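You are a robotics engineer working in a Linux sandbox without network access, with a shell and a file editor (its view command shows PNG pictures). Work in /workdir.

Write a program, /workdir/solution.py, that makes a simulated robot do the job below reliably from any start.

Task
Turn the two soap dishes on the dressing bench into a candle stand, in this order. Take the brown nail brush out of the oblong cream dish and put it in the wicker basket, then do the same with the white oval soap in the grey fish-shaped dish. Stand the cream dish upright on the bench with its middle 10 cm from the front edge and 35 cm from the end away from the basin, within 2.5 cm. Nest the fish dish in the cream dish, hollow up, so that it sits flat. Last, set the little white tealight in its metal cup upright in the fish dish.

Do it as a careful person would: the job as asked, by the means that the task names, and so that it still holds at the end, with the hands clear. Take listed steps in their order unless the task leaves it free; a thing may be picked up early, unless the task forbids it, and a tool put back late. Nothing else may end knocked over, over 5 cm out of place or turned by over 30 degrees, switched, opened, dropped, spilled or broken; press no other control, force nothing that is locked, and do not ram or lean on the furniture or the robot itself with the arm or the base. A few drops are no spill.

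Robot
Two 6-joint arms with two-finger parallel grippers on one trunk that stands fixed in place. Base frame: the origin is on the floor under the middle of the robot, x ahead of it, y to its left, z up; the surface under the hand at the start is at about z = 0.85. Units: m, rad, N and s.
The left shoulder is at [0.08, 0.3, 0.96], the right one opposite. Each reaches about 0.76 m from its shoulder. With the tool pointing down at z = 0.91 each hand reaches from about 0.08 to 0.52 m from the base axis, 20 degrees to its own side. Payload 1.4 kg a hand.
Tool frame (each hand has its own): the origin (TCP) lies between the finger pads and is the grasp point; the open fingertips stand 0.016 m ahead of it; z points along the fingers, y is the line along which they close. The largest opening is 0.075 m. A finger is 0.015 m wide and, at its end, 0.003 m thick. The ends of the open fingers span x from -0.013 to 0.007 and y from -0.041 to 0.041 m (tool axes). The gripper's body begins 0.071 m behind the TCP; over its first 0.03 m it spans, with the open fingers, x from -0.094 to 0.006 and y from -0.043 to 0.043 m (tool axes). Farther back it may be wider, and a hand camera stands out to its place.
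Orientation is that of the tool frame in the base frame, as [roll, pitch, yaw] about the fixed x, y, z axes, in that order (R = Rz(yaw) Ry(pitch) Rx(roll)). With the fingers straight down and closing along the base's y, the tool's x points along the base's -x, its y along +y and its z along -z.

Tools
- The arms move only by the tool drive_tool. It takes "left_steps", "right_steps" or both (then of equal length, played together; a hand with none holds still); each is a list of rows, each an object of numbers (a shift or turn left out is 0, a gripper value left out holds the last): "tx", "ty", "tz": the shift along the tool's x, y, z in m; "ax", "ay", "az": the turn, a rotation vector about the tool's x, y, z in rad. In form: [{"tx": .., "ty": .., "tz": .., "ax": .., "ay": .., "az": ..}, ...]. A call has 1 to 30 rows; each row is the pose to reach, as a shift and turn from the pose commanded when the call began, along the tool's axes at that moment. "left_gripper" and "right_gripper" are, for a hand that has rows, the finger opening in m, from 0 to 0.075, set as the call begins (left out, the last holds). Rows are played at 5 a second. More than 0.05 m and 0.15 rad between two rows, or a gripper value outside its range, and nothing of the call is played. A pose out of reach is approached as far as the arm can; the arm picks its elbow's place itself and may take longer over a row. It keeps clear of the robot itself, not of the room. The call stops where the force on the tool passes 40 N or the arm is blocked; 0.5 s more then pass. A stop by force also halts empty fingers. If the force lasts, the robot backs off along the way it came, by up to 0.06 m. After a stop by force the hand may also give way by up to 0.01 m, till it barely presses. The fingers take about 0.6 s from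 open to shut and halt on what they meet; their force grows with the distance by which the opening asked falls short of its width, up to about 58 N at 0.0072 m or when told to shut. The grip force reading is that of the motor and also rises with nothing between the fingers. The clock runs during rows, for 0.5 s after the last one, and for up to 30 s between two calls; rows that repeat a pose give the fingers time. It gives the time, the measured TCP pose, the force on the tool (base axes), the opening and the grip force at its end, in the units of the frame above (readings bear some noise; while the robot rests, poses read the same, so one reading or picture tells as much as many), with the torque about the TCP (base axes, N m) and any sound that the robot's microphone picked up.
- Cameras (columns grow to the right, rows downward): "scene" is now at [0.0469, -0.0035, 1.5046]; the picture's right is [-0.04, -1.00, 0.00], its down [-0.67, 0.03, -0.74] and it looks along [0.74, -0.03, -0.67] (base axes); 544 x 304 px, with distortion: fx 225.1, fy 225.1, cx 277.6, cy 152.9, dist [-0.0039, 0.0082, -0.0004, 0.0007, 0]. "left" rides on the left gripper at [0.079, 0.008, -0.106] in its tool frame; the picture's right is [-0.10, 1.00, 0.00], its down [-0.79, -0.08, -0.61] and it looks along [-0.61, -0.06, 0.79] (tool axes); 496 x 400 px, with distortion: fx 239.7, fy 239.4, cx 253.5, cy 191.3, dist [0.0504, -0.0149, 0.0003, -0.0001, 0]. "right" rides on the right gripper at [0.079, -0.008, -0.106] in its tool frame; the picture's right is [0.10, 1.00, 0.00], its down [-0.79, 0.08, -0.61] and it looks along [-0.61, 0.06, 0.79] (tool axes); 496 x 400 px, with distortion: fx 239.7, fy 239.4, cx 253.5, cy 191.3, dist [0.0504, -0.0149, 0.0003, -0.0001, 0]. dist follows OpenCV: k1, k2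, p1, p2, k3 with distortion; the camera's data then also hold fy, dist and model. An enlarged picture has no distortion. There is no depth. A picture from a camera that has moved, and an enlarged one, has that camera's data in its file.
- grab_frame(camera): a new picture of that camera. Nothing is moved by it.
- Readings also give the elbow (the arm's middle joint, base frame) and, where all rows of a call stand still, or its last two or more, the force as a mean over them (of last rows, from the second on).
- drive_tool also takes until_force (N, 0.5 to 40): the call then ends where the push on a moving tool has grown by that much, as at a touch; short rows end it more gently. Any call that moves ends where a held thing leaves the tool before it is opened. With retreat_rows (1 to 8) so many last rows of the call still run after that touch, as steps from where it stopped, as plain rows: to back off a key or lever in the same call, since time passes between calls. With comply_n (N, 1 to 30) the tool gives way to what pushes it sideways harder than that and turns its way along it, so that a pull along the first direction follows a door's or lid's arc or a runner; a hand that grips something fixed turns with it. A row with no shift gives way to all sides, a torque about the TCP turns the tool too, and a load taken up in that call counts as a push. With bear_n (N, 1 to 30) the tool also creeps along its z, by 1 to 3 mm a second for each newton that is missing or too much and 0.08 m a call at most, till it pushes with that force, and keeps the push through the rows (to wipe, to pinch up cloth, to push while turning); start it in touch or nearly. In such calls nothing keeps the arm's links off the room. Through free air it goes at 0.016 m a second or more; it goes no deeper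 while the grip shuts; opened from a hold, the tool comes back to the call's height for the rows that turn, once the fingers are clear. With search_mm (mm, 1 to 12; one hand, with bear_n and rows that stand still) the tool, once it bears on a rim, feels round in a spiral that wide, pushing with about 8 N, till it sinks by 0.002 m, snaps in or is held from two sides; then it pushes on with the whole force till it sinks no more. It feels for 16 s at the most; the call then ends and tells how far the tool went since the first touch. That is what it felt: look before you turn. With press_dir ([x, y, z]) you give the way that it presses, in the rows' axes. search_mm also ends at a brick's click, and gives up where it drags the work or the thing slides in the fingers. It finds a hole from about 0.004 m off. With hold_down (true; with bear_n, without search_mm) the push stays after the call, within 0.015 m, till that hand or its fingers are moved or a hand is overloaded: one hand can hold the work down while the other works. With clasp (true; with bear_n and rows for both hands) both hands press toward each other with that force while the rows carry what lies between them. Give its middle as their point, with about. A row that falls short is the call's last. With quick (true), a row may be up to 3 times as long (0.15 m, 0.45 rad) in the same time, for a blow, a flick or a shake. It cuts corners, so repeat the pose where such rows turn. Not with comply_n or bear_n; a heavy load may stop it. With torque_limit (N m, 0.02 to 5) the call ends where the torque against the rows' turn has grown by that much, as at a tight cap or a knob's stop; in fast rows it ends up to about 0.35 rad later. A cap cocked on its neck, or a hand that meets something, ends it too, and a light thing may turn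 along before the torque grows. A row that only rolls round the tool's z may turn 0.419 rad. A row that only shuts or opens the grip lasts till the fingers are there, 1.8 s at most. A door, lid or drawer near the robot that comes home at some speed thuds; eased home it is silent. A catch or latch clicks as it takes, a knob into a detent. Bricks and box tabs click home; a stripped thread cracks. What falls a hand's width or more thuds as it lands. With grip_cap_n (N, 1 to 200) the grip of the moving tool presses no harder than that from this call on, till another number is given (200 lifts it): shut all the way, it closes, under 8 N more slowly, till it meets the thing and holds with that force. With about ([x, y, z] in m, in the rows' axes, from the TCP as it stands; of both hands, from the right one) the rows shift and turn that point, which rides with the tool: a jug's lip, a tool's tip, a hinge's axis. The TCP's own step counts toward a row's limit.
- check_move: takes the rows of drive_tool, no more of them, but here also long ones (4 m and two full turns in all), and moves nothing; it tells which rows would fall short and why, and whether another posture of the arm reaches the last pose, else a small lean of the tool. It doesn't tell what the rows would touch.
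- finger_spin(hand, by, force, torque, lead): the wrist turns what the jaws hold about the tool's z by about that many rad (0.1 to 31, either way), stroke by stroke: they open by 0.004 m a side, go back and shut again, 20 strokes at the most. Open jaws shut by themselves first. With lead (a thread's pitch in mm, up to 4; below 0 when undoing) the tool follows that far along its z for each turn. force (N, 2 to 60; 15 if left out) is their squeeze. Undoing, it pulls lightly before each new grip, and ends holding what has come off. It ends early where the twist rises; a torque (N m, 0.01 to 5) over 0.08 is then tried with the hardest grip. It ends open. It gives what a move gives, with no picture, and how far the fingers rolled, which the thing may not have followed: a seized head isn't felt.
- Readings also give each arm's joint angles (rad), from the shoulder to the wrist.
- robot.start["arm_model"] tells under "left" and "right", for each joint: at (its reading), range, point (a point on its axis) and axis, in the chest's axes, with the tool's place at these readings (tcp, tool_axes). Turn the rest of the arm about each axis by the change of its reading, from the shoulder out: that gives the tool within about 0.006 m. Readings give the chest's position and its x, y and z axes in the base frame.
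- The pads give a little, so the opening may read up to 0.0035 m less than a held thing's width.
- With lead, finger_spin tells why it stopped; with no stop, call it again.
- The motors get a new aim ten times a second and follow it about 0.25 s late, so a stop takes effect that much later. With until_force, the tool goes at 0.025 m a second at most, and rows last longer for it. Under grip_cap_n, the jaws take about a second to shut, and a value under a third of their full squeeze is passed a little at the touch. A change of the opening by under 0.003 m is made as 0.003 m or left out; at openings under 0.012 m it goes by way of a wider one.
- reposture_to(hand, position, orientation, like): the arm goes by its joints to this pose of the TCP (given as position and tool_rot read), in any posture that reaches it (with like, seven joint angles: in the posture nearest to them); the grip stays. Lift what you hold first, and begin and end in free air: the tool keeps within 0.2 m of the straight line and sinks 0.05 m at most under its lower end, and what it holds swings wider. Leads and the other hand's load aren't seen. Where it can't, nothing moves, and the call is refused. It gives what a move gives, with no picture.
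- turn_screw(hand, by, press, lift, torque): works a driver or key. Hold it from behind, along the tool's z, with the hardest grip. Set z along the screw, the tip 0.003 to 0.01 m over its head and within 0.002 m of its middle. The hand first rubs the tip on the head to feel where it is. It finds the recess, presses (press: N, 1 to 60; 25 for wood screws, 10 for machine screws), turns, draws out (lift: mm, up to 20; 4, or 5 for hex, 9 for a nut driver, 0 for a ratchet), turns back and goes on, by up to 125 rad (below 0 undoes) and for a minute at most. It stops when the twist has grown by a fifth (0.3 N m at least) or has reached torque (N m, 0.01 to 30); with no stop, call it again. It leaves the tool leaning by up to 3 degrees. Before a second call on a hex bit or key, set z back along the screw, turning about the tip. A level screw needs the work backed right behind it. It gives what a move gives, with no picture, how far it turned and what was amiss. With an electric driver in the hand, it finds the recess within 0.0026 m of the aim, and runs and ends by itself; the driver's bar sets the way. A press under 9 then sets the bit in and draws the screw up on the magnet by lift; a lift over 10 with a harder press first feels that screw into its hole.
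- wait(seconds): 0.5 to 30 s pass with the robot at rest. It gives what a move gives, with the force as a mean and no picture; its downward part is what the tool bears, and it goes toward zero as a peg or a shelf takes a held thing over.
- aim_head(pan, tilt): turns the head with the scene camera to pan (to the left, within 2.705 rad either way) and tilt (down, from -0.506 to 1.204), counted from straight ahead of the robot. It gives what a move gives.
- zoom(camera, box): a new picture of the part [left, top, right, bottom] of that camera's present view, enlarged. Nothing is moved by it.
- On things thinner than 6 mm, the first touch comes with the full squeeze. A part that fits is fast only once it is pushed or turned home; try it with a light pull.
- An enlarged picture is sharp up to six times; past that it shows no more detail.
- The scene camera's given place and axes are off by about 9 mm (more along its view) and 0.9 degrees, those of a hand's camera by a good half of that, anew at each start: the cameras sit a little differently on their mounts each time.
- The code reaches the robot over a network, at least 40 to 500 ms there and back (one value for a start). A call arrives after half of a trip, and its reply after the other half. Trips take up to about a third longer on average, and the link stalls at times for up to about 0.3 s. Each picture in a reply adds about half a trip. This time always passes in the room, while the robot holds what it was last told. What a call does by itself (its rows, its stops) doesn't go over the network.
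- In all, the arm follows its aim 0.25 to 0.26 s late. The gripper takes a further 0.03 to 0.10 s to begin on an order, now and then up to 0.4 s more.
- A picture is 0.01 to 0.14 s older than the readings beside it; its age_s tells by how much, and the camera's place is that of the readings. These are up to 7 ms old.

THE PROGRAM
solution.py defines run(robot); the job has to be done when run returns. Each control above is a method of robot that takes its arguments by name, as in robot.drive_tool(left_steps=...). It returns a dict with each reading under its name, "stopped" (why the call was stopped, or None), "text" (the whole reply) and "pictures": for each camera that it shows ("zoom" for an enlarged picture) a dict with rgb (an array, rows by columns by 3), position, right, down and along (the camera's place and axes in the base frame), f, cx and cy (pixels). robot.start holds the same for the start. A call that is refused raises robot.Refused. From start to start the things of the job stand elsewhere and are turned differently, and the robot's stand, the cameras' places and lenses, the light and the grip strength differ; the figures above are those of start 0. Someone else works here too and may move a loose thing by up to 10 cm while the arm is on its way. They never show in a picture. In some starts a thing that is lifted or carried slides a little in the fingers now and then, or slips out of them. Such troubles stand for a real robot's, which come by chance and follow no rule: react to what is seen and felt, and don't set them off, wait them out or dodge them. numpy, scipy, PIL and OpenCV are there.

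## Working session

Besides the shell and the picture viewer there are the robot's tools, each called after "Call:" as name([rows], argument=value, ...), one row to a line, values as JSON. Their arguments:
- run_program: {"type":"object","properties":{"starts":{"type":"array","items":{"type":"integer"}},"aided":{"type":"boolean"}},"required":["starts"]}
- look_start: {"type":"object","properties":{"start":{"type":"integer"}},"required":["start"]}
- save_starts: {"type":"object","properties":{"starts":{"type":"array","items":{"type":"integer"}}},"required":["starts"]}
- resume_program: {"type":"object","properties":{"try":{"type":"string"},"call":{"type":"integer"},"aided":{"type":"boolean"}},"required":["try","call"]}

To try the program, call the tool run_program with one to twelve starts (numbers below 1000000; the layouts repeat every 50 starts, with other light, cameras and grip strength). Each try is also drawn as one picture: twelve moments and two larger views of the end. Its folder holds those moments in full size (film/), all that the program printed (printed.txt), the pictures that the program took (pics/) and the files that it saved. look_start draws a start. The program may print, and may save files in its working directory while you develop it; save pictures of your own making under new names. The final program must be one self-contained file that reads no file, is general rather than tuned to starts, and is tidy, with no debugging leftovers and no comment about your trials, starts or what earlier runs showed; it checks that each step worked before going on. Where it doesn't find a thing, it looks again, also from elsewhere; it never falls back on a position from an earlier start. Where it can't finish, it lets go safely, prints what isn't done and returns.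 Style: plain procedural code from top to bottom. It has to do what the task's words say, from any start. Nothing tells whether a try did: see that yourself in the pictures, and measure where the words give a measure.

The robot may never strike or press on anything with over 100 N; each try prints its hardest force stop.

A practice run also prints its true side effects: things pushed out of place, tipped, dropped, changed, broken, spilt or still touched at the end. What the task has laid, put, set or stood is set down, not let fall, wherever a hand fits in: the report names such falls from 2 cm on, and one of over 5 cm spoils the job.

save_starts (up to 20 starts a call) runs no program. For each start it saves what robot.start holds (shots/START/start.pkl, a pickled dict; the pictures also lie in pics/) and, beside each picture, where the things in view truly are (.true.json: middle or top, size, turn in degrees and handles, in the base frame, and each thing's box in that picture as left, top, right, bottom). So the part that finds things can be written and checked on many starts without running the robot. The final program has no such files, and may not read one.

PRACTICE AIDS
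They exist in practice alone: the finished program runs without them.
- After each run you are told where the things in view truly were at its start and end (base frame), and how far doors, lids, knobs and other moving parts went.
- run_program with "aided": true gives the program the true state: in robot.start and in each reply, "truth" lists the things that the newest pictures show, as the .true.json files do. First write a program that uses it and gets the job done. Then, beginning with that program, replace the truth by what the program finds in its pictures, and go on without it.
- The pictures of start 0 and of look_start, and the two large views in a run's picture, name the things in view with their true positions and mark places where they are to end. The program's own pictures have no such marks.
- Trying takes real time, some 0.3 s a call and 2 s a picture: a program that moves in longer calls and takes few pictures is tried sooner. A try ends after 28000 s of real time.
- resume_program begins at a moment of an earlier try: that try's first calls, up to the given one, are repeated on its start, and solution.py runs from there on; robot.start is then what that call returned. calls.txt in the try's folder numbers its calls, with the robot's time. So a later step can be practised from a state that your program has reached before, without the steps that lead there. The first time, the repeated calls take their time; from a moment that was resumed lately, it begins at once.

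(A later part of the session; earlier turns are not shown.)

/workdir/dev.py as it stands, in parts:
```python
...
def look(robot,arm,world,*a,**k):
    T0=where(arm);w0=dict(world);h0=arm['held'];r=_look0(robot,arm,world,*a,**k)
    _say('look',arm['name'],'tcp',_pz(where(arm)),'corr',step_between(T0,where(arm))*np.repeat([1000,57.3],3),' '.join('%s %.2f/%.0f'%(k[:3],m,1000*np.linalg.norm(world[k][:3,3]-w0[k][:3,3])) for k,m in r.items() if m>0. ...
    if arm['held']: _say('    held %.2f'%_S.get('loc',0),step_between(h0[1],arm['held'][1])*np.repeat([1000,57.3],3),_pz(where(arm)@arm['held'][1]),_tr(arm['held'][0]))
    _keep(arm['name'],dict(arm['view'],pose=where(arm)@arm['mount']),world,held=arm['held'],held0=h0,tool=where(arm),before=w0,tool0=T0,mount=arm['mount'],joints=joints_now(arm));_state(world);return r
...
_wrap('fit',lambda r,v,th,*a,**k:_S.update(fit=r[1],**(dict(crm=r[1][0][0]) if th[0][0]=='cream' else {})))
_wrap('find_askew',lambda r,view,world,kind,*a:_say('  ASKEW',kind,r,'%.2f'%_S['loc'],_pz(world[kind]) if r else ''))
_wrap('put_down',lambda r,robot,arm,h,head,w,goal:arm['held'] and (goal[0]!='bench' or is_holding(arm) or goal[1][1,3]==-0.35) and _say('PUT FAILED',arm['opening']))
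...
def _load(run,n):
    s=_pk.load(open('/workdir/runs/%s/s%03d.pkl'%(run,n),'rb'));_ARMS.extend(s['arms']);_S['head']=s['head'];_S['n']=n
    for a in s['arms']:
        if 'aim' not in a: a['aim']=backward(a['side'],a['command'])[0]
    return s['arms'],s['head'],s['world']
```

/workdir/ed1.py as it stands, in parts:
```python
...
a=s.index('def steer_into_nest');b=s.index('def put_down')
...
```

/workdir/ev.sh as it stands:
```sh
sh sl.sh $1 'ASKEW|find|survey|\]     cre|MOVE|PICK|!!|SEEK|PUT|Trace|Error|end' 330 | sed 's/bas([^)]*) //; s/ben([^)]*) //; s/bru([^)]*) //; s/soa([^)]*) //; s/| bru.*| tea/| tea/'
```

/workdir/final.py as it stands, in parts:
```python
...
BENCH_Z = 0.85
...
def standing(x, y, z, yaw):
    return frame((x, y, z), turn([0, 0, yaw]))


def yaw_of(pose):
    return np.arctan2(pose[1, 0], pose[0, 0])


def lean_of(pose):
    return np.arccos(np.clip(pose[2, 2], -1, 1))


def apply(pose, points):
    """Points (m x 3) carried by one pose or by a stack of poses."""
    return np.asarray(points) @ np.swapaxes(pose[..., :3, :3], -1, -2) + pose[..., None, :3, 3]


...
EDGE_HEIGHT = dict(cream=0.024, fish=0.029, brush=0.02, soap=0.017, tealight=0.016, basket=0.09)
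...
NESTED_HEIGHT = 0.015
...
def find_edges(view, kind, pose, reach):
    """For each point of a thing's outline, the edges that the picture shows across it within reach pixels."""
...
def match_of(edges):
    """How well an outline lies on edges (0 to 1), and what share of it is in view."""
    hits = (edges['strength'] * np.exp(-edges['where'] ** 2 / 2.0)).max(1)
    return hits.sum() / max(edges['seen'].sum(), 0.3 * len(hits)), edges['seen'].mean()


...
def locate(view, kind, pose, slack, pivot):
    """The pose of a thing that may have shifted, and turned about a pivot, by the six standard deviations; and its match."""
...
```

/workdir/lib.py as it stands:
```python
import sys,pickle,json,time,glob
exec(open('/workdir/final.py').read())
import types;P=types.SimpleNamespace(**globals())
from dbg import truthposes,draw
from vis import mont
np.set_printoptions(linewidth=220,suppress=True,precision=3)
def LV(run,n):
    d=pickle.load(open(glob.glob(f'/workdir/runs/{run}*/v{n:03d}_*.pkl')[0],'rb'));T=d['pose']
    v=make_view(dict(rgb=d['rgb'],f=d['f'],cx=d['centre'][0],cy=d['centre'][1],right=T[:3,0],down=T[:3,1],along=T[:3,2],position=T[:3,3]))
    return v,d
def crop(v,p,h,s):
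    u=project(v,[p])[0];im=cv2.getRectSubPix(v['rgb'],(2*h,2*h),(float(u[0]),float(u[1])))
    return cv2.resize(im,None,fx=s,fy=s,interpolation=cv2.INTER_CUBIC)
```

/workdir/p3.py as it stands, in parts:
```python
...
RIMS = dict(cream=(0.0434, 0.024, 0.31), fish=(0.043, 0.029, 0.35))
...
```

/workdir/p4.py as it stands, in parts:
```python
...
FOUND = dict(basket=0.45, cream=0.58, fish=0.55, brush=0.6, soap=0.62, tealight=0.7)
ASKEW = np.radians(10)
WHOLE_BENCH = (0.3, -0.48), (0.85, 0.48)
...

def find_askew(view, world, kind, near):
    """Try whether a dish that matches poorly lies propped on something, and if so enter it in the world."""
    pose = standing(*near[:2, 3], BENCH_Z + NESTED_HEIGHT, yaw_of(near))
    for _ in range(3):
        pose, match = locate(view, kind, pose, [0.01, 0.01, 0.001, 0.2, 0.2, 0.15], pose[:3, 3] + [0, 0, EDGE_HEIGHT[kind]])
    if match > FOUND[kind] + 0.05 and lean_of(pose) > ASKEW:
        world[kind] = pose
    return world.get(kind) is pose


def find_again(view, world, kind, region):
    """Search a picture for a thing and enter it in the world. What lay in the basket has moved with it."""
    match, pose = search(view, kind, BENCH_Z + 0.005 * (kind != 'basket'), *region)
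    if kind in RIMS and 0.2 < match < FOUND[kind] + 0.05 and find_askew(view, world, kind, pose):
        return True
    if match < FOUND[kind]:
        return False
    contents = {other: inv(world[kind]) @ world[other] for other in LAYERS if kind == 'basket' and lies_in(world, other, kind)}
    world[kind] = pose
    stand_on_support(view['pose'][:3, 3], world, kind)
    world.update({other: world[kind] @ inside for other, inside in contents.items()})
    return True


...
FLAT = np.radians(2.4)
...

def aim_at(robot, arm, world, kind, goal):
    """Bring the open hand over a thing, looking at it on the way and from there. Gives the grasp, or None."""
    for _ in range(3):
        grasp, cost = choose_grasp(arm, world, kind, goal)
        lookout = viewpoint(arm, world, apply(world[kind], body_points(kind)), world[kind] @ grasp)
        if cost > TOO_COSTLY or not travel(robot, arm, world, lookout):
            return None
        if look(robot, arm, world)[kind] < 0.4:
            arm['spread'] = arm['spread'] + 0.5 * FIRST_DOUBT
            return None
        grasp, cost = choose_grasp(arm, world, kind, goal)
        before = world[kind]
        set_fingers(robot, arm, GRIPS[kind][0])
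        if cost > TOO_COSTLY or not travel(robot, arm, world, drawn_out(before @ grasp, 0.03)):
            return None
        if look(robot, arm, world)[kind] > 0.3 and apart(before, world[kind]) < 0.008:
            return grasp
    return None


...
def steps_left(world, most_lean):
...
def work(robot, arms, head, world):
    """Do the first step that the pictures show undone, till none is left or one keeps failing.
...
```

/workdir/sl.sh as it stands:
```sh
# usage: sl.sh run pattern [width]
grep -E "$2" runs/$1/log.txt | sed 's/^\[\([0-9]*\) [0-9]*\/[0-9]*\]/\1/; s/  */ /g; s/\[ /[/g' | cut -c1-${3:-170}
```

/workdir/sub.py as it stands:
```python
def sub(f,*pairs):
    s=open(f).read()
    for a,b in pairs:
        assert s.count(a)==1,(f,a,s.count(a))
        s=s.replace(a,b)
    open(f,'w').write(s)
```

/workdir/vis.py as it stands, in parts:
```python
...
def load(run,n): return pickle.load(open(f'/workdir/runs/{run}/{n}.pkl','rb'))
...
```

```bash
cd /workdir; export OMP_NUM_THREADS=1 OPENBLAS_NUM_THREADS=1; cat > t36.py <<'E'
from lib import *
def tr(d,name='worn nail brush'):
    t=[t for t in d['truth'] or [] if t['name']==name and 'centre' in t]
    return (t[0]['centre'],t[0]['yaw'],t[0]['tilt']) if t else None
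def show(T):
    r=Rotation.from_matrix(T[:3,:3]).as_euler('xyz',degrees=True)
    return '%s %s'%(np.round(apply(T,[[0,0,0.0135]])[0]*1000,1),np.round(r,0))
for run,lo,hi in (('037_start438',9,140),('033_start330',22,75),('027_start344',25,45),('036_start405',9,16),('037_start426',9,16),('036_start402',9,16)):
    for f in sorted(glob.glob(f'runs/{run}/v*.pkl')):
        n=int(f.split('/v')[1][:3])
        if not lo<=n<=hi: continue
        v,d=LV(run,n)
        if 'brush' not in d['world']: continue
        if 'head' not in f: v['free'][14:150,16:-16]=1
        p=d['world']['brush'];m0=match_of(find_edges(v,'brush',p,3))
        out=[]
        pose=p
        for _ in range(2):
            pose,m=locate(v,'brush',pose,[0.003,0.003,0.003,0.2,0.2,0.08],apply(pose,[[0,0,0.02]])[0])
            out.append('%.2f %s'%(m,show(pose)))
        print(run,f.split('/')[-1][:-4],'%.2f/%.2f'%m0,show(p),'->',' | '.join(out),tr(d))
E
python3 t36.py
```

```text
037_start438 v009_head 0.73/1.00 [ 396.3 -126.7  875. ] [-0.  0. -0.] -> 0.84 [ 396.5 -127.4  874.2] [-6.  3. -1.] | 0.84 [ 396.9 -127.6  873.7] [-6.  3. -1.] ([0.41, -0.13, 0.876], 180.0, 0)
037_start438 v011_right 0.71/1.00 [ 408.1 -132.   875. ] [-0.  0. -0.] -> 0.73 [ 407.3 -132.3  875.8] [-0.  1. -0.] | 0.74 [ 407.1 -132.3  876. ] [-0.  1. -0.] ([0.41, -0.13, 0.876], 180.0, 0)
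037_start438 v015_right 0.66/0.97 [ 407.9 -132.4  875. ] [-0.  0. -0.] -> 0.74 [ 406.7 -132.8  877.6] [-1.  2. -0.] | 0.74 [ 406.6 -132.8  878. ] [-1.  3. -0.] ([0.41, -0.13, 0.876], 180.0, 0)
037_start438 v030_head 0.71/1.00 [ 417.3 -147.9  875. ] [-0. -0. 12.] -> 0.73 [ 417.2 -148.6  875.1] [-9. -3. 13.] | 0.73 [ 416.8 -148.6  875.6] [-10.  -3.  13.] ([0.417, -0.147, 0.882], -168.0, 25)
037_start438 v032_right 0.48/1.00 [ 417.1 -147.   875. ] [-0.  0. 11.] -> 0.62 [ 415.9 -150.   879.8] [-22.   0.  12.] | 0.65 [ 414.5 -150.4  881.3] [-23.   1.  12.] ([0.417, -0.147, 0.882], -168.0, 25)
037_start438 v036_right 0.49/1.00 [ 416.  -148.1  875. ] [-0.  0. 12.] -> 0.63 [ 415.9 -149.5  877.5] [-20.   3.  12.] | 0.64 [ 415.6 -149.7  878. ] [-21.   3.  12.] ([0.417, -0.147, 0.882], -168.0, 25)
037_start438 v048_head 0.71/1.00 [ 418.1 -144.8  875. ] [-0. -0. 12.] -> 0.71 [ 418.3 -145.2  875.2] [-5. -2. 13.] | 0.71 [ 418.1 -145.4  875.4] [-8. -2. 13.] ([0.417, -0.144, 0.882], -167.0, 28)
037_start438 v050_right 0.56/1.00 [ 416.8 -144.1  875. ] [-0.  0. 13.] -> 0.72 [ 418.3 -145.5  878.5] [-26.  -1.  12.] | 0.74 [ 417.3 -146.   879.8] [-27.  -1.  13.] ([0.417, -0.144, 0.882], -167.0, 28)
037_start438 v054_right 0.52/1.00 [ 416.8 -144.6  875. ] [-0.  0. 13.] -> 0.63 [ 417.1 -145.7  877.5] [-21.   3.  13.] | 0.64 [ 416.7 -145.9  877.9] [-23.   3.  13.] ([0.417, -0.144, 0.882], -167.0, 28)
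037_start438 v066_head 0.71/1.00 [ 418.7 -140.4  875. ] [-0. -0. 14.] -> 0.72 [ 418.8 -140.5  875.4] [-3. -2. 14.] | 0.72 [ 418.5 -140.5  875.7] [-4. -2. 14.] ([0.417, -0.14, 0.882], -166.0, 28)
037_start438 v070_left 0.54/1.00 [ 418.  -139.3  875. ] [ 0. -0. 13.] -> 0.71 [ 415.2 -141.2  881.3] [-21.  -0.  13.] | 0.80 [ 415.7 -141.6  881.1] [-29.  -1.  13.] ([0.417, -0.14, 0.882], -166.0, 28)
037_start438 v074_left 0.13/1.00 [ 418.  -139.3  875. ] [ 0. -0. 13.] -> 0.55 [ 415.  -140.5  877.6] [-24.   6.  16.] | 0.62 [ 412.9 -140.6  876.8] [-29.   7.  17.] ([0.417, -0.14, 0.882], -166.0, 28)
037_start438 v076_left 0.56/1.00 [ 418.2 -139.   875. ] [ 0.  0. 13.] -> 0.76 [ 420.2 -141.3  876.5] [-25.  -3.  14.] | 0.82 [ 419.2 -141.6  878. ] [-29.  -3.  14.] ([0.417, -0.14, 0.882], -166.0, 28)
037_start438 v080_left 0.12/1.00 [ 418.2 -139.   875. ] [ 0.  0. 13.] -> 0.59 [ 416.7 -145.2  880. ] [-14.   2.   7.] | 0.61 [ 416.  -144.5  880.6] [-18.   2.   8.] ([0.417, -0.14, 0.882], -166.0, 28)
037_start438 v082_left 0.55/1.00 [ 418.7 -139.   875. ] [ 0.  0. 14.] -> 0.77 [ 418.9 -141.5  878.1] [-26.  -3.  14.] | 0.83 [ 417.7 -141.6  879.8] [-29.  -2.  14.] ([0.417, -0.14, 0.882], -166.0, 28)
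037_start438 v086_left 0.14/1.00 [ 418.7 -139.   875. ] [ 0.  0. 14.] -> 0.60 [ 415.7 -140.5  877.7] [-25.   6.  16.] | 0.61 [ 413.6 -140.2  876. ] [-27.   8.  17.] ([0.417, -0.14, 0.882], -166.0, 28)
037_start438 v096_head 0.71/1.00 [ 418.7 -140.4  875. ] [ 0.  0. 14.] -> 0.72 [ 418.7 -140.6  875.4] [-4. -2. 15.] | 0.72 [ 418.3 -140.8  875.6] [-7. -3. 15.] ([0.417, -0.14, 0.882], -166.0, 28)
037_start438 v100_left 0.51/1.00 [ 418.1 -139.4  875. ] [ 0.  0. 14.] -> 0.76 [ 418.1 -141.8  878.1] [-25.  -2.  14.] | 0.82 [ 416.7 -141.9  880. ] [-28.  -1.  14.] ([0.417, -0.14, 0.882], -166.0, 28)
037_start438 v104_left 0.08/1.00 [ 418.1 -139.4  875. ] [ 0.  0. 14.] -> 0.55 [ 418.2 -145.7  879.3] [-7. -0.  6.] | 0.59 [ 417.1 -145.6  880.5] [-13.   0.   5.] ([0.417, -0.14, 0.882], -166.0, 28)
037_start438 v106_left 0.55/1.00 [ 417.9 -138.9  875. ] [ 0.  0. 14.] -> 0.67 [ 416.2 -138.3  878.6] [ 4.  1. 13.] | 0.69 [ 415.  -138.5  878.9] [ 3.  3. 13.] ([0.417, -0.14, 0.882], -166.0, 28)
037_start438 v110_left 0.12/1.00 [ 417.9 -138.9  875. ] [ 0.  0. 14.] -> 0.61 [ 418.5 -144.7  879.3] [-12.   1.   6.] | 0.61 [ 418.8 -144.7  879.5] [-13.   1.   6.] ([0.417, -0.14, 0.882], -166.0, 28)
037_start438 v112_left 0.56/1.00 [ 418.7 -138.7  875. ] [ 0.  0. 14.] -> 0.68 [ 415.7 -138.4  878.5] [ 3.  3. 13.] | 0.70 [ 415.3 -138.3  879.6] [ 2.  3. 13.] ([0.417, -0.14, 0.882], -166.0, 28)
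037_start438 v116_left 0.10/1.00 [ 418.7 -138.7  875. ] [ 0.  0. 14.] -> 0.53 [ 417.1 -145.1  880.1] [-14.   1.   6.] | 0.55 [ 416.2 -145.8  878.8] [-7.  0.  5.] ([0.417, -0.14, 0.882], -166.0, 28)
037_start438 v126_head 0.69/1.00 [ 418.6 -140.4  875. ] [ 0.  0. 14.] -> 0.69 [ 418.6 -140.6  875.4] [-3. -2. 14.] | 0.70 [ 418.3 -140.8  875.6] [-6. -3. 15.] ([0.417, -0.14, 0.882], -166.0, 28)
037_start438 v128_right 0.52/1.00 [ 417.3 -139.7  875. ] [ 0.  0. 14.] -> 0.73 [ 416.9 -141.6  878.3] [-22.  -1.  14.] | 0.76 [ 416.3 -142.1  880.2] [-26.  -0.  14.] ([0.417, -0.14, 0.882], -166.0, 28)
037_start438 v132_right 0.51/1.00 [ 417.  -139.9  875. ] [ 0.  0. 14.] -> 0.64 [ 417.4 -141.   877.5] [-23.   3.  15.] | 0.66 [ 417.  -141.2  878.3] [-25.   3.  15.] ([0.417, -0.14, 0.882], -166.0, 28)
033_start330 v032_head 0.77/1.00 [505.7  -3.1 875. ] [-0. -0. -6.] -> 0.86 [506.8  -1.5 874.6] [15. -2. -6.] | 0.89 [507.2  -1.2 874.2] [19. -2. -6.] ([0.514, -0.015, 0.881], 174.0, 23)
033_start330 v035_left 0.55/1.00 [505.1  -3.  875. ] [ 0. -0. -6.] -> 0.78 [506.7  -1.2 877.5] [23. -2. -6.] | 0.79 [506.2  -1.1 878. ] [24. -2. -6.] ([0.514, -0.015, 0.881], 174.0, 23)
033_start330 v039_left 0.54/1.00 [506.2  -2.8 875. ] [-0. -0. -6.] -> 0.77 [506.   -1.2 879.6] [23. -2. -5.] | 0.77 [505.6  -1.1 879.9] [24. -2. -5.] ([0.514, -0.015, 0.881], 174.0, 23)
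033_start330 v067_head 0.12/1.00 [695.7 165.2 873. ] [ 0.  0. -4.] -> 0.36 [698.3 153.6 872.3] [ 7. -2. -3.] | 0.39 [701.  152.4 874.2] [ 8. -9. -5.] ([0.702, 0.153, 0.871], 172.0, 0)
033_start330 v070_left 0.08/0.33 [695.7 165.2 873. ] [ 0.  0. -4.] -> 0.48 [693.4 166.2 872. ] [ 5. 20.  0.] | 0.64 [694.2 169.8 875.2] [16. 29.  7.] ([0.702, 0.153, 0.871], 172.0, 0)
033_start330 v074_left 0.00/0.00 [695.7 165.2 873. ] [ 0.  0. -4.] -> 0.00 [695.7 165.2 873. ] [ 0.  0. -4.] | 0.00 [695.7 165.2 873. ] [ 0.  0. -4.] ([0.702, 0.153, 0.871], 172.0, 0)
027_start344 v035_head 0.64/1.00 [391.3 -83.9 875. ] [0. 0. 6.] -> 0.87 [387.5 -84.4 873.2] [ 2. 10.  4.] | 0.87 [387.4 -84.3 873.1] [ 3. 10.  4.] ([0.39, -0.08, 0.88], -176.0, 12)
027_start344 v037_right 0.28/1.00 [391.3 -83.9 875. ] [0. 0. 6.] -> 0.71 [387.2 -83.9 875.1] [-2. 10.  3.] | 0.70 [386.8 -84.1 875.9] [-2. 10.  4.] ([0.39, -0.08, 0.88], -176.0, 12)
027_start344 v041_right 0.22/1.00 [391.3 -83.9 875. ] [0. 0. 6.] -> 0.73 [386.9 -84.7 877.2] [ 1. 10.  3.] | 0.73 [386.5 -84.9 877.7] [ 1. 11.  3.] ([0.39, -0.08, 0.88], -176.0, 12)
036_start405 v009_head 0.85/1.00 [402.4 -86.  875. ] [ 0. -0. -0.] -> 0.85 [402.4 -85.9 875. ] [ 0. -1. -0.] | 0.85 [402.4 -85.9 875. ] [ 0. -1. -0.] ([0.41, -0.08, 0.876], 180.0, 0)
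036_start405 v013_left 0.68/1.00 [400.5 -88.3 875. ] [ 0. -0. -0.] -> 0.75 [398.9 -88.3 877.4] [-3.  1. -1.] | 0.76 [398.4 -88.2 878. ] [-3.  2. -1.] ([0.41, -0.08, 0.876], 180.0, 0)
037_start426 v009_head 0.82/1.00 [411.3 -45.6 875. ] [ 0. -0. -0.] -> 0.84 [411.2 -45.2 875.3] [ 4. -0. -0.] | 0.84 [411.1 -45.2 875.5] [ 4. -0. -0.] ([0.41, -0.03, 0.876], 180.0, 0)
037_start426 v013_left 0.68/1.00 [408.7 -39.6 875. ] [ 0. -0. -0.] -> 0.74 [407.6 -39.7 877.3] [-3.  2. -1.] | 0.74 [407.3 -39.7 877.8] [-3.  2. -1.] ([0.41, -0.03, 0.876], 180.0, 0)
036_start402 v009_head 0.85/1.00 [504.4 -83.4 875. ] [ 0.  0. -1.] -> 0.87 [504.2 -83.  875.1] [ 4. -0. -1.] | 0.87 [504.1 -83.  875.3] [ 5. -0. -1.] ([0.51, -0.08, 0.876], 180.0, 0)
036_start402 v013_left 0.75/1.00 [497.3 -85.9 875. ] [ 0. -0. -1.] -> 0.76 [498.2 -86.1 874.6] [-0. -1. -1.] | 0.76 [498.5 -86.2 874.4] [-0. -1. -1.] ([0.51, -0.08, 0.876], 180.0, 0)
```

```bash
cd /workdir; export OMP_NUM_THREADS=1 OPENBLAS_NUM_THREADS=1; cat > t37.py <<'E'
from lib import *
NM=dict(brush='worn nail brush',tealight='tealight',cream='soap dish',fish='fish soap dish')
def tr(d,name):
    t=[t for t in d['truth'] or [] if t['name']==name and 'centre' in t]
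    return (t[0]['centre'],t[0]['yaw'],t[0]['tilt']) if t else None
def show(T):
    r=Rotation.from_matrix(T[:3,:3]).as_euler('xyz',degrees=True)
    return '%s %s'%(np.round(apply(T,[[0,0,0.0135]])[0]*1000,1),np.round(r,0))
import re
# every look of aim_at, for all runs of the given prefixes
for run in sorted(sum([glob.glob(f'runs/{p}*') for p in sys.argv[1:]],[])):
    kind=None
    for line in open(run+'/log.txt'):
        m=re.match(r'\[(\d+) .*?\] (\w+) (\w+)',line)
        if not m: continue
        if m[2]=='MOVE': kind=m[3]
        if m[2]=='PICK': kind=None
        if m[2]=='look' and kind in NM:
            v,d=LV(run[5:],int(m[1]))
            if kind not in d['world']: continue
            v['free'][14:150,16:-16]=1
            p=d['world'][kind];m0=match_of(find_edges(v,kind,p,3))
            pose=p
            for _ in range(2):
                pose,mm=locate(v,kind,pose,[0.003,0.003,0.003,0.2,0.2,0.08],apply(pose,[[0,0,EDGE_HEIGHT[kind]]])[0])
            print(run[5:],m[1],kind,'%.2f/%.2f'%m0,'%.2f'%mm,'lean %.1f'%np.degrees(lean_of(pose)),'dz %.1f'%(1000*(pose[2,3]-p[2,3])),tr(d,NM[kind])[2] if tr(d,NM[kind]) else None,flush=True)
E
nproc; (python3 t37.py 036_start40 > a1.txt &  python3 t37.py 036_start41 > a2.txt & python3 t37.py 037_start42 > a3.txt & python3 t37.py 037_start43 > a4.txt & wait); cat a?.txt > a.txt; python3 - <<'E'
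import numpy as np
R=[l.split() for l in open('/workdir/a.txt') if not l.startswith('037_start438')]
for k in ('brush','cream','fish','tealight'):
    r=[x for x in R if x[2]==k]
    m0=np.array([float(x[3].split('/')[0]) for x in r]);m=np.array([float(x[4]) for x in r]);le=np.array([float(x[6]) for x in r])
    print(k,len(r),'m0',np.percentile(m0,[0,5,50]).round(2),'gain',np.percentile(m-m0,[50,95,100]).round(2),'lean',np.percentile(le,[50,90,95,100]).round(1))
    for x in r:
        if float(x[6])>7: print('   ',' '.join(x))
E
```

```text
1
brush 42 m0 [0.57 0.6  0.7 ] gain [0.03 0.07 0.08] lean [1.4 2.5 3.5 3.6]
cream 42 m0 [0.49 0.62 0.72] gain [0.   0.01 0.02] lean [0.3 0.6 0.6 0.8]
fish 54 m0 [0.64 0.67 0.75] gain [0.01 0.03 0.05] lean [0.7 1.7 3.1 7.5]
    037_start432 145 fish 0.64/0.90 0.67 lean 7.5 dz -2.0 8
tealight 45 m0 [0.05 0.7  0.83] gain [0.04 0.1  0.12] lean [1.7 2.9 3.3 9.7]
    037_start433 171 tealight 0.05/1.00 0.10 lean 9.7 dz 1.5 0
```

```bash
cd /workdir; cat > ed2.py <<'E'
from sub import sub
sub('p3.py',
('ASKEW = np.radians(10)','ASKEW = np.radians(7)'),
('''def find_askew(view, world, kind, near):
    """Try whether a dish that matches poorly lies propped on something, and if so enter it in the world."""
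    pose = standing(*near[:2, 3], BENCH_Z + NESTED_HEIGHT, yaw_of(near))
    for _ in range(3):
        pose, match = locate(view, kind, pose, [0.01, 0.01, 0.001, 0.2, 0.2, 0.15], pose[:3, 3] + [0, 0, EDGE_HEIGHT[kind]])
    if match > FOUND[kind] + 0.05 and lean_of(pose) > ASKEW:
        world[kind] = pose
    return world.get(kind) is pose
''','''def find_askew(view, world, kind, pose, doubt, least_match):
    """Try whether a thing lies propped on something, as it may after a slip, and if so enter it in the world."""
    for _ in range(3):
        pose, match = locate(view, kind, pose, np.r_[doubt, 0.2, 0.2, 0.12], apply(pose, [[0, 0, EDGE_HEIGHT[kind]]])[0])
    if match > least_match and lean_of(pose) > ASKEW:
        world[kind] = pose
    return world.get(kind) is pose
'''),
('''    if kind in RIMS and 0.2 < match < FOUND[kind] + 0.05 and find_askew(view, world, kind, pose):
        return True
''','''    propped, sure = standing(*pose[:2, 3], BENCH_Z + NESTED_HEIGHT, yaw_of(pose)), FOUND[kind] + 0.05
    if kind in ('cream', 'fish', 'brush') and 0.2 < match < sure and find_askew(view, world, kind, propped, [0.01, 0.01, 0.001], sure):
        return True
'''))
sub('p4.py',
('''def aim_at(robot''','''def look_at(robot, arm, world, kind, least_match):
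    """Whether the hand's camera shows the thing that is to be picked up, be it upright or askew."""
    match = look(robot, arm, world)[kind]
    askew = kind != 'soap' and find_askew(arm['view'], world, kind, world[kind], [0.003] * 3, max(match, FOUND[kind]))
    return askew or match > least_match


def aim_at(robot'''),
("if look(robot, arm, world)[kind] < 0.4:","if not look_at(robot, arm, world, kind, 0.4):"),
("if look(robot, arm, world)[kind] > 0.3 and apart","if look_at(robot, arm, world, kind, 0.3) and apart"))
E
python3 ed2.py; sed -i "s/_wrap('find_askew',lambda r,view,world,kind,\*a:_say(/_wrap('find_askew',lambda r,view,world,kind,*a:r and _say(/" dev.py; cat e6.py; cat mk.sh; cat sub.py
```

```text
def _run0(robot):
    robot.start=_pk.load(open('/workdir/shots/30/start.pkl','rb'))
    arms,head,world=_load('033_start330',148);arm=arms[0]
    glide(robot,arm,nudge(where(arm),[DX,DY,-0.006,0,0,0]));release(robot,arm,world)
    drive(robot,arm,[arm['aim']]*4,left_gripper=0.05)
    rise(robot,arm,0.04);park(robot,arm,world);survey(robot,head,world)
    work(robot,arms,head,world)
    print(steps_left(world,FLAT))
cat p1.py p2.py p3.py p4.py > final.py; cat final.py dev.py > solution.py; python3 -m py_compile solution.py && python3 -m pyflakes final.py 2>/dev/null; true
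def sub(f,*pairs):
    s=open(f).read()
    for a,b in pairs:
        assert s.count(a)==1,(f,a,s.count(a))
        s=s.replace(a,b)
    open(f,'w').write(s)Traceback (most recent call last):
  File "/workdir/ed2.py", line 2, in <module>
    sub('p3.py',
    ~~~^^^^^^^^^
    ('ASKEW = np.radians(10)','ASKEW = np.radians(7)'),
    ^^^^^^^^^^^^^^^^^^^^^^^^^^^^^^^^^^^^^^^^^^^^^^^^^^^
    ...<20 lines>...
            return True
            ^^^^^^^^^^^
    '''))
    ^^^^^
  File "/workdir/sub.py", line 4, in sub
    assert s.count(a)==1,(f,a,s.count(a))
           ^^^^^^^^^^^^^
AssertionError: ('p3.py', 'ASKEW = np.radians(10)', 0)
```

```bash
cd /workdir; sed -i "s/sub('p3.py'/sub('p4.py'/" ed2.py; python3 ed2.py; sh mk.sh; cat > e7.py <<'E'
def _run0(robot):
    robot.start=_pk.load(open('/workdir/shots/38/start.pkl','rb'))
    arms,head,world=_load('037_start438',30)
    work(robot,arms,head,world)
    print(steps_left(world,FLAT))
E
cat final.py dev.py e7.py > solution.py; grep -n "find_askew" dev.py
```

```text
72:_wrap('find_askew',lambda r,view,world,kind,*a:r and _say('  ASKEW',kind,r,'%.2f'%_S['loc'],_pz(world[kind]) if r else ''))
```

Call:
resume_program(try="037_start438", call=30, aided=true)

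```text
start 438: the program ran to its end; ended at 511 s after 198 calls; force stops 0; side effects: none; picture: runs/038_start438/film.png
truly, at the start (base frame, m): worn nail brush middle [0.41, -0.13, 0.876], turned 180.0 degrees; guest basket top [0.632, -0.005, 0.858], turned -90.0 degrees; guest soap middle [0.41, 0.15, 0.871], turned -180.0 degrees; soap dish middle [0.41, -0.13, 0.862], turned 180.0 degrees; fish soap dish middle [0.399, 0.15, 0.865], turned 180.0 degrees; soap dish top [0.41, -0.13, 0.86], turned 180.0 degrees; tealight middle [0.43, -0.221, 0.858], turned -79.0 degrees; spa dish top [0.41, 0.15, 0.854], turned 180.0 degrees; bench top left drawer middle [0.524, 0.121, 0.634], slid to 0.0 (shut 0.0, open 0.43); face cloth middle [0.739, -0.316, 0.853], its own corners [[0.897, -0.161, 0.853], [0.595, -0.158, 0.853], [0.587, -0.462, 0.853], [0.889, -0.464, 0.853]], 100% lying open; guest basket middle [0.632, -0.005, 0.9], turned -90.0 degrees; comb middle [0.69, -0.54, 0.852], turned 174.0 degrees; linen cupboard left door middle [0.334, -0.255, 0.449], turned to 0.0 degrees (shut 0.0, open 100.0); towel warmer door middle [0.427, 0.729, 0.999], turned to 0.0 degrees (shut 0.0, open 110.0); hairbrush middle [0.7, -0.641, 0.87], turned -168.0 degrees
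truly, at the end (base frame, m): worn nail brush middle [0.64, 0.02, 0.871], turned 137.0 degrees; guest basket top [0.632, -0.005, 0.858], turned -90.0 degrees; guest soap middle [0.67, -0.071, 0.875], turned 83.0 degrees; soap dish middle [0.402, 0.012, 0.862], turned -178.0 degrees; dressing bench top top [0.69, -0.41, 0.85], turned -180.0 degrees; fish soap dish middle [0.391, 0.011, 0.88], turned -179.0 degrees; soap dish top [0.402, 0.012, 0.86], turned -178.0 degrees; tealight middle [0.402, 0.012, 0.877], turned -22.0 degrees; spa dish top [0.402, 0.011, 0.869], turned -179.0 degrees; towel warmer switch middle [0.428, 0.58, 0.834], turned to -7.0 degrees (shut -7.0, open 7.0); towel warmer door middle [0.427, 0.729, 0.999], turned to 0.0 degrees (shut 0.0, open 110.0)
truly, parts that move: bench top left drawer slides from 0 (shut) to 430 (open) mm: 0 at the start, 0 to 0 on the way, 0 at the end; linen cupboard left door turns from 0 (shut) to 100 (open) degrees: 0 at the start, 0 to 0 on the way, 0 at the end; towel warmer door turns from 0 (shut) to 110 (open) degrees: 0 at the start, 0 to 0 on the way, 0 at the end; towel warmer switch turns from -7 (shut) to 7 (open) degrees: -7 at the start, -7 to -7 on the way, -7 at the end
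[]
```

```bash
cd /workdir; sh ev.sh 038_start438 | head -12 | cut -c1-200; sed -n 20,36p runs/022_start155/log.txt | cut -c1-250; printf 'def run(robot):\n    robot.wait(seconds=1)\n' > solution.py
```

```text
30 MOVE brush right basket [0.0, 0.0] 1.08
32 ASKEW brush True 0.67 (415.1 -155.7 869.5 y12 l24.2)
36 ASKEW brush True 0.78 (414.9 -155.5 869.2 y12 l23.1)
42 PICK brush True 0.0354
65 survey cre(408.1 -133.1 850.0 y0) fis(409.3 147.7 850.0 y-0) tea(427.4 -222.8 850.0 y-0) bru(635.7 12.8 859.5 y-41)
65 cre [0.41, -0.131, 0.862] y-180.0 t0 | fis [0.399, 0.15, 0.865] y180.0 t0 | tea [0.43, -0.221, 0.858] y-79.0 t0
65 MOVE soap left basket [0.0, 0.0] 1.74
79 PICK soap True 0.0452
107 survey cre(408.1 -133.1 850.0 y0) fis(409.2 146.0 850.0 y0) tea(427.4 -222.8 850.0 y-0) soa(645.7 -76.6 858.0 y84)
107 cre [0.41, -0.131, 0.862] y-180.0 t0 | fis [0.399, 0.148, 0.865] y-180.0 t0 | tea [0.43, -0.221, 0.858] y-79.0 t0
107 MOVE cream left bench [0.1, -0.35] 0.14
120 PICK cream True 0.0034
[48 110/190] look left tcp (401.6 190.6 912.3 y179 l179.5) corr [-0.4 -0.9  0.3 -0.1 -0.2  0. ] bas 0.31/0 fis 0.75/1 soa 0.96/0
[50 115/198] down left True (401.2 191.2 878.5 y179 l179.8) miss [-0.8  0.5 -1.3 -0.   0.3 -0.2] lag [-0.7 -0.5 -4.4] F [1.0, 0.0, 1.1]
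[51 117/200] shut 0.0452 19.2
[51 117/200] PICK soap True 0.0452
[53 119/205] look left tcp (398.7 191.7 885.8 y179 l178.6) corr [ 1.4 -1.  -1.7 -0.1 -0.3  0. ] bas 0.17/0 fis 0.78/1
[53 119/205]     held 0.33 [0. 0. 0. 0. 0. 0.] (400.2 191.7 861.2 y179 l1.2) soap true [0.408, 0.201, 0.881] yaw 180.0 tilt 1 foot 0.864
[54 125/215] !! drive_tool stopped in row 18 (left hand): the held thing left the tool; the commanded pose is now the measured one ['heard: thud']
[54 125/215] PUT FAILED 0.0296
[55 127/219] RELEASE 0.0433
[65 145/242] survey bas(615.9 48.1 850.0 y84) cre(401.2 -87.1 850.0 y-1) fis(403.6 191.1 850.0 y-1) tea(482.9 -300.0 850.0 y0) ben(293.4 403.0 850.0 y-0) bru(601.8 113.1 859.5 y-7) soa(585.9 17.6 858.0 y-178)
[65 145/242]     cre [0.41, -0.079, 0.862] y180.0 t0 | fis [0.399, 0.2, 0.865] y180.0 t0 | bru [0.606, 0.124, 0.871] y173.0 t0 | soa [0.683, -0.032, 0.875] y-86.0 t0 | tea [0.493, -0.292, 0.858] y15.0 t0
[65 145/242]   inbasket soap True
[65 145/245] MOVE cream right bench [0.1, -0.35] 0.13
[67 156/261] look right tcp (386.4 -143.8 954.7 y163 l158.5) corr [ -9.6 -11.    7.1   3.2   1.4  -4.9] bas 0.71/1 cre 0.77/1 fis 0.59/1
[71 164/277] look right tcp (397.7 -140.5 908.0 y177 l160.2) corr [-0.5  0.8 -0.6  0.2  0.1  0.1] bas 0.79/1 cre 0.70/1 fis 0.05/0 tea 0.90/1
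[73 169/285] down right True (398.4 -131.4 877.6 y178 l161.0) miss [ 0.7  0.3 -0.2  0.  -0.  -0. ] lag [-2.5 -0.9 -3.6] F [0.3, -0.4, 1.8]
[74 172/289] shut 0.0034 51.6
```

Call:
resume_program(try="022_start155", call=65, aided=true)

```text
start 155: the program ran to its end; ended at 148 s after 1 calls; force stops 0; side effects: guest soap was dropped, not set down; guest soap was let fall 13 cm into its place; picture: runs/039_start155/film.png
truly, at the start (base frame, m): worn nail brush middle [0.41, -0.08, 0.876], turned 180.0 degrees; guest basket top [0.624, 0.058, 0.858], turned 84.0 degrees; guest soap middle [0.41, 0.2, 0.871], turned -180.0 degrees; soap dish middle [0.41, -0.08, 0.862], turned 180.0 degrees; dressing bench top top [0.69, -0.36, 0.85], turned -180.0 degrees; fish soap dish middle [0.399, 0.2, 0.865], turned 180.0 degrees; soap dish top [0.41, -0.08, 0.86], turned 180.0 degrees; tealight middle [0.493, -0.292, 0.858], turned 15.0 degrees; spa dish top [0.41, 0.2, 0.854], turned 180.0 degrees; bench top left drawer middle [0.524, 0.171, 0.634], slid to 0.0 (shut 0.0, open 0.43); guest basket middle [0.624, 0.058, 0.9], turned 84.0 degrees; face cloth middle [0.739, -0.266, 0.853], its own corners [[0.897, -0.111, 0.853], [0.595, -0.108, 0.853], [0.587, -0.412, 0.853], [0.889, -0.414, 0.853]], 100% lying open; hairbrush middle [0.7, -0.591, 0.87], turned -168.0 degrees
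truly, at the end (base frame, m): worn nail brush middle [0.606, 0.124, 0.871], turned 173.0 degrees; guest basket top [0.625, 0.058, 0.858], turned 84.0 degrees; guest soap middle [0.683, -0.032, 0.875], turned -86.0 degrees; soap dish middle [0.41, -0.079, 0.862], turned 180.0 degrees; dressing bench top top [0.69, -0.36, 0.85], turned -180.0 degrees; fish soap dish middle [0.399, 0.2, 0.865], turned 180.0 degrees; soap dish top [0.41, -0.079, 0.86], turned 180.0 degrees; tealight middle [0.493, -0.292, 0.858], turned 15.0 degrees; spa dish top [0.41, 0.2, 0.854], turned 180.0 degrees; towel warmer switch middle [0.428, 0.63, 0.834], turned to -7.0 degrees (shut -7.0, open 7.0); towel warmer door middle [0.427, 0.779, 0.999], turned to 0.0 degrees (shut 0.0, open 110.0)
truly, parts that move: bench top left drawer slides from 0 (shut) to 430 (open) mm: 0 at the start, 0 to 0 on the way, 0 at the end; towel warmer door turns from 0 (shut) to 110 (open) degrees: 0 at the start, 0 to 0 on the way, 0 at the end; towel warmer switch turns from -7 (shut) to 7 (open) degrees: -7 at the start, -7 to -7 on the way, -7 at the end
```

```bash
cd /workdir; sh mk.sh; cp final.py old/final_040.py
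```

```text
(no output)
```

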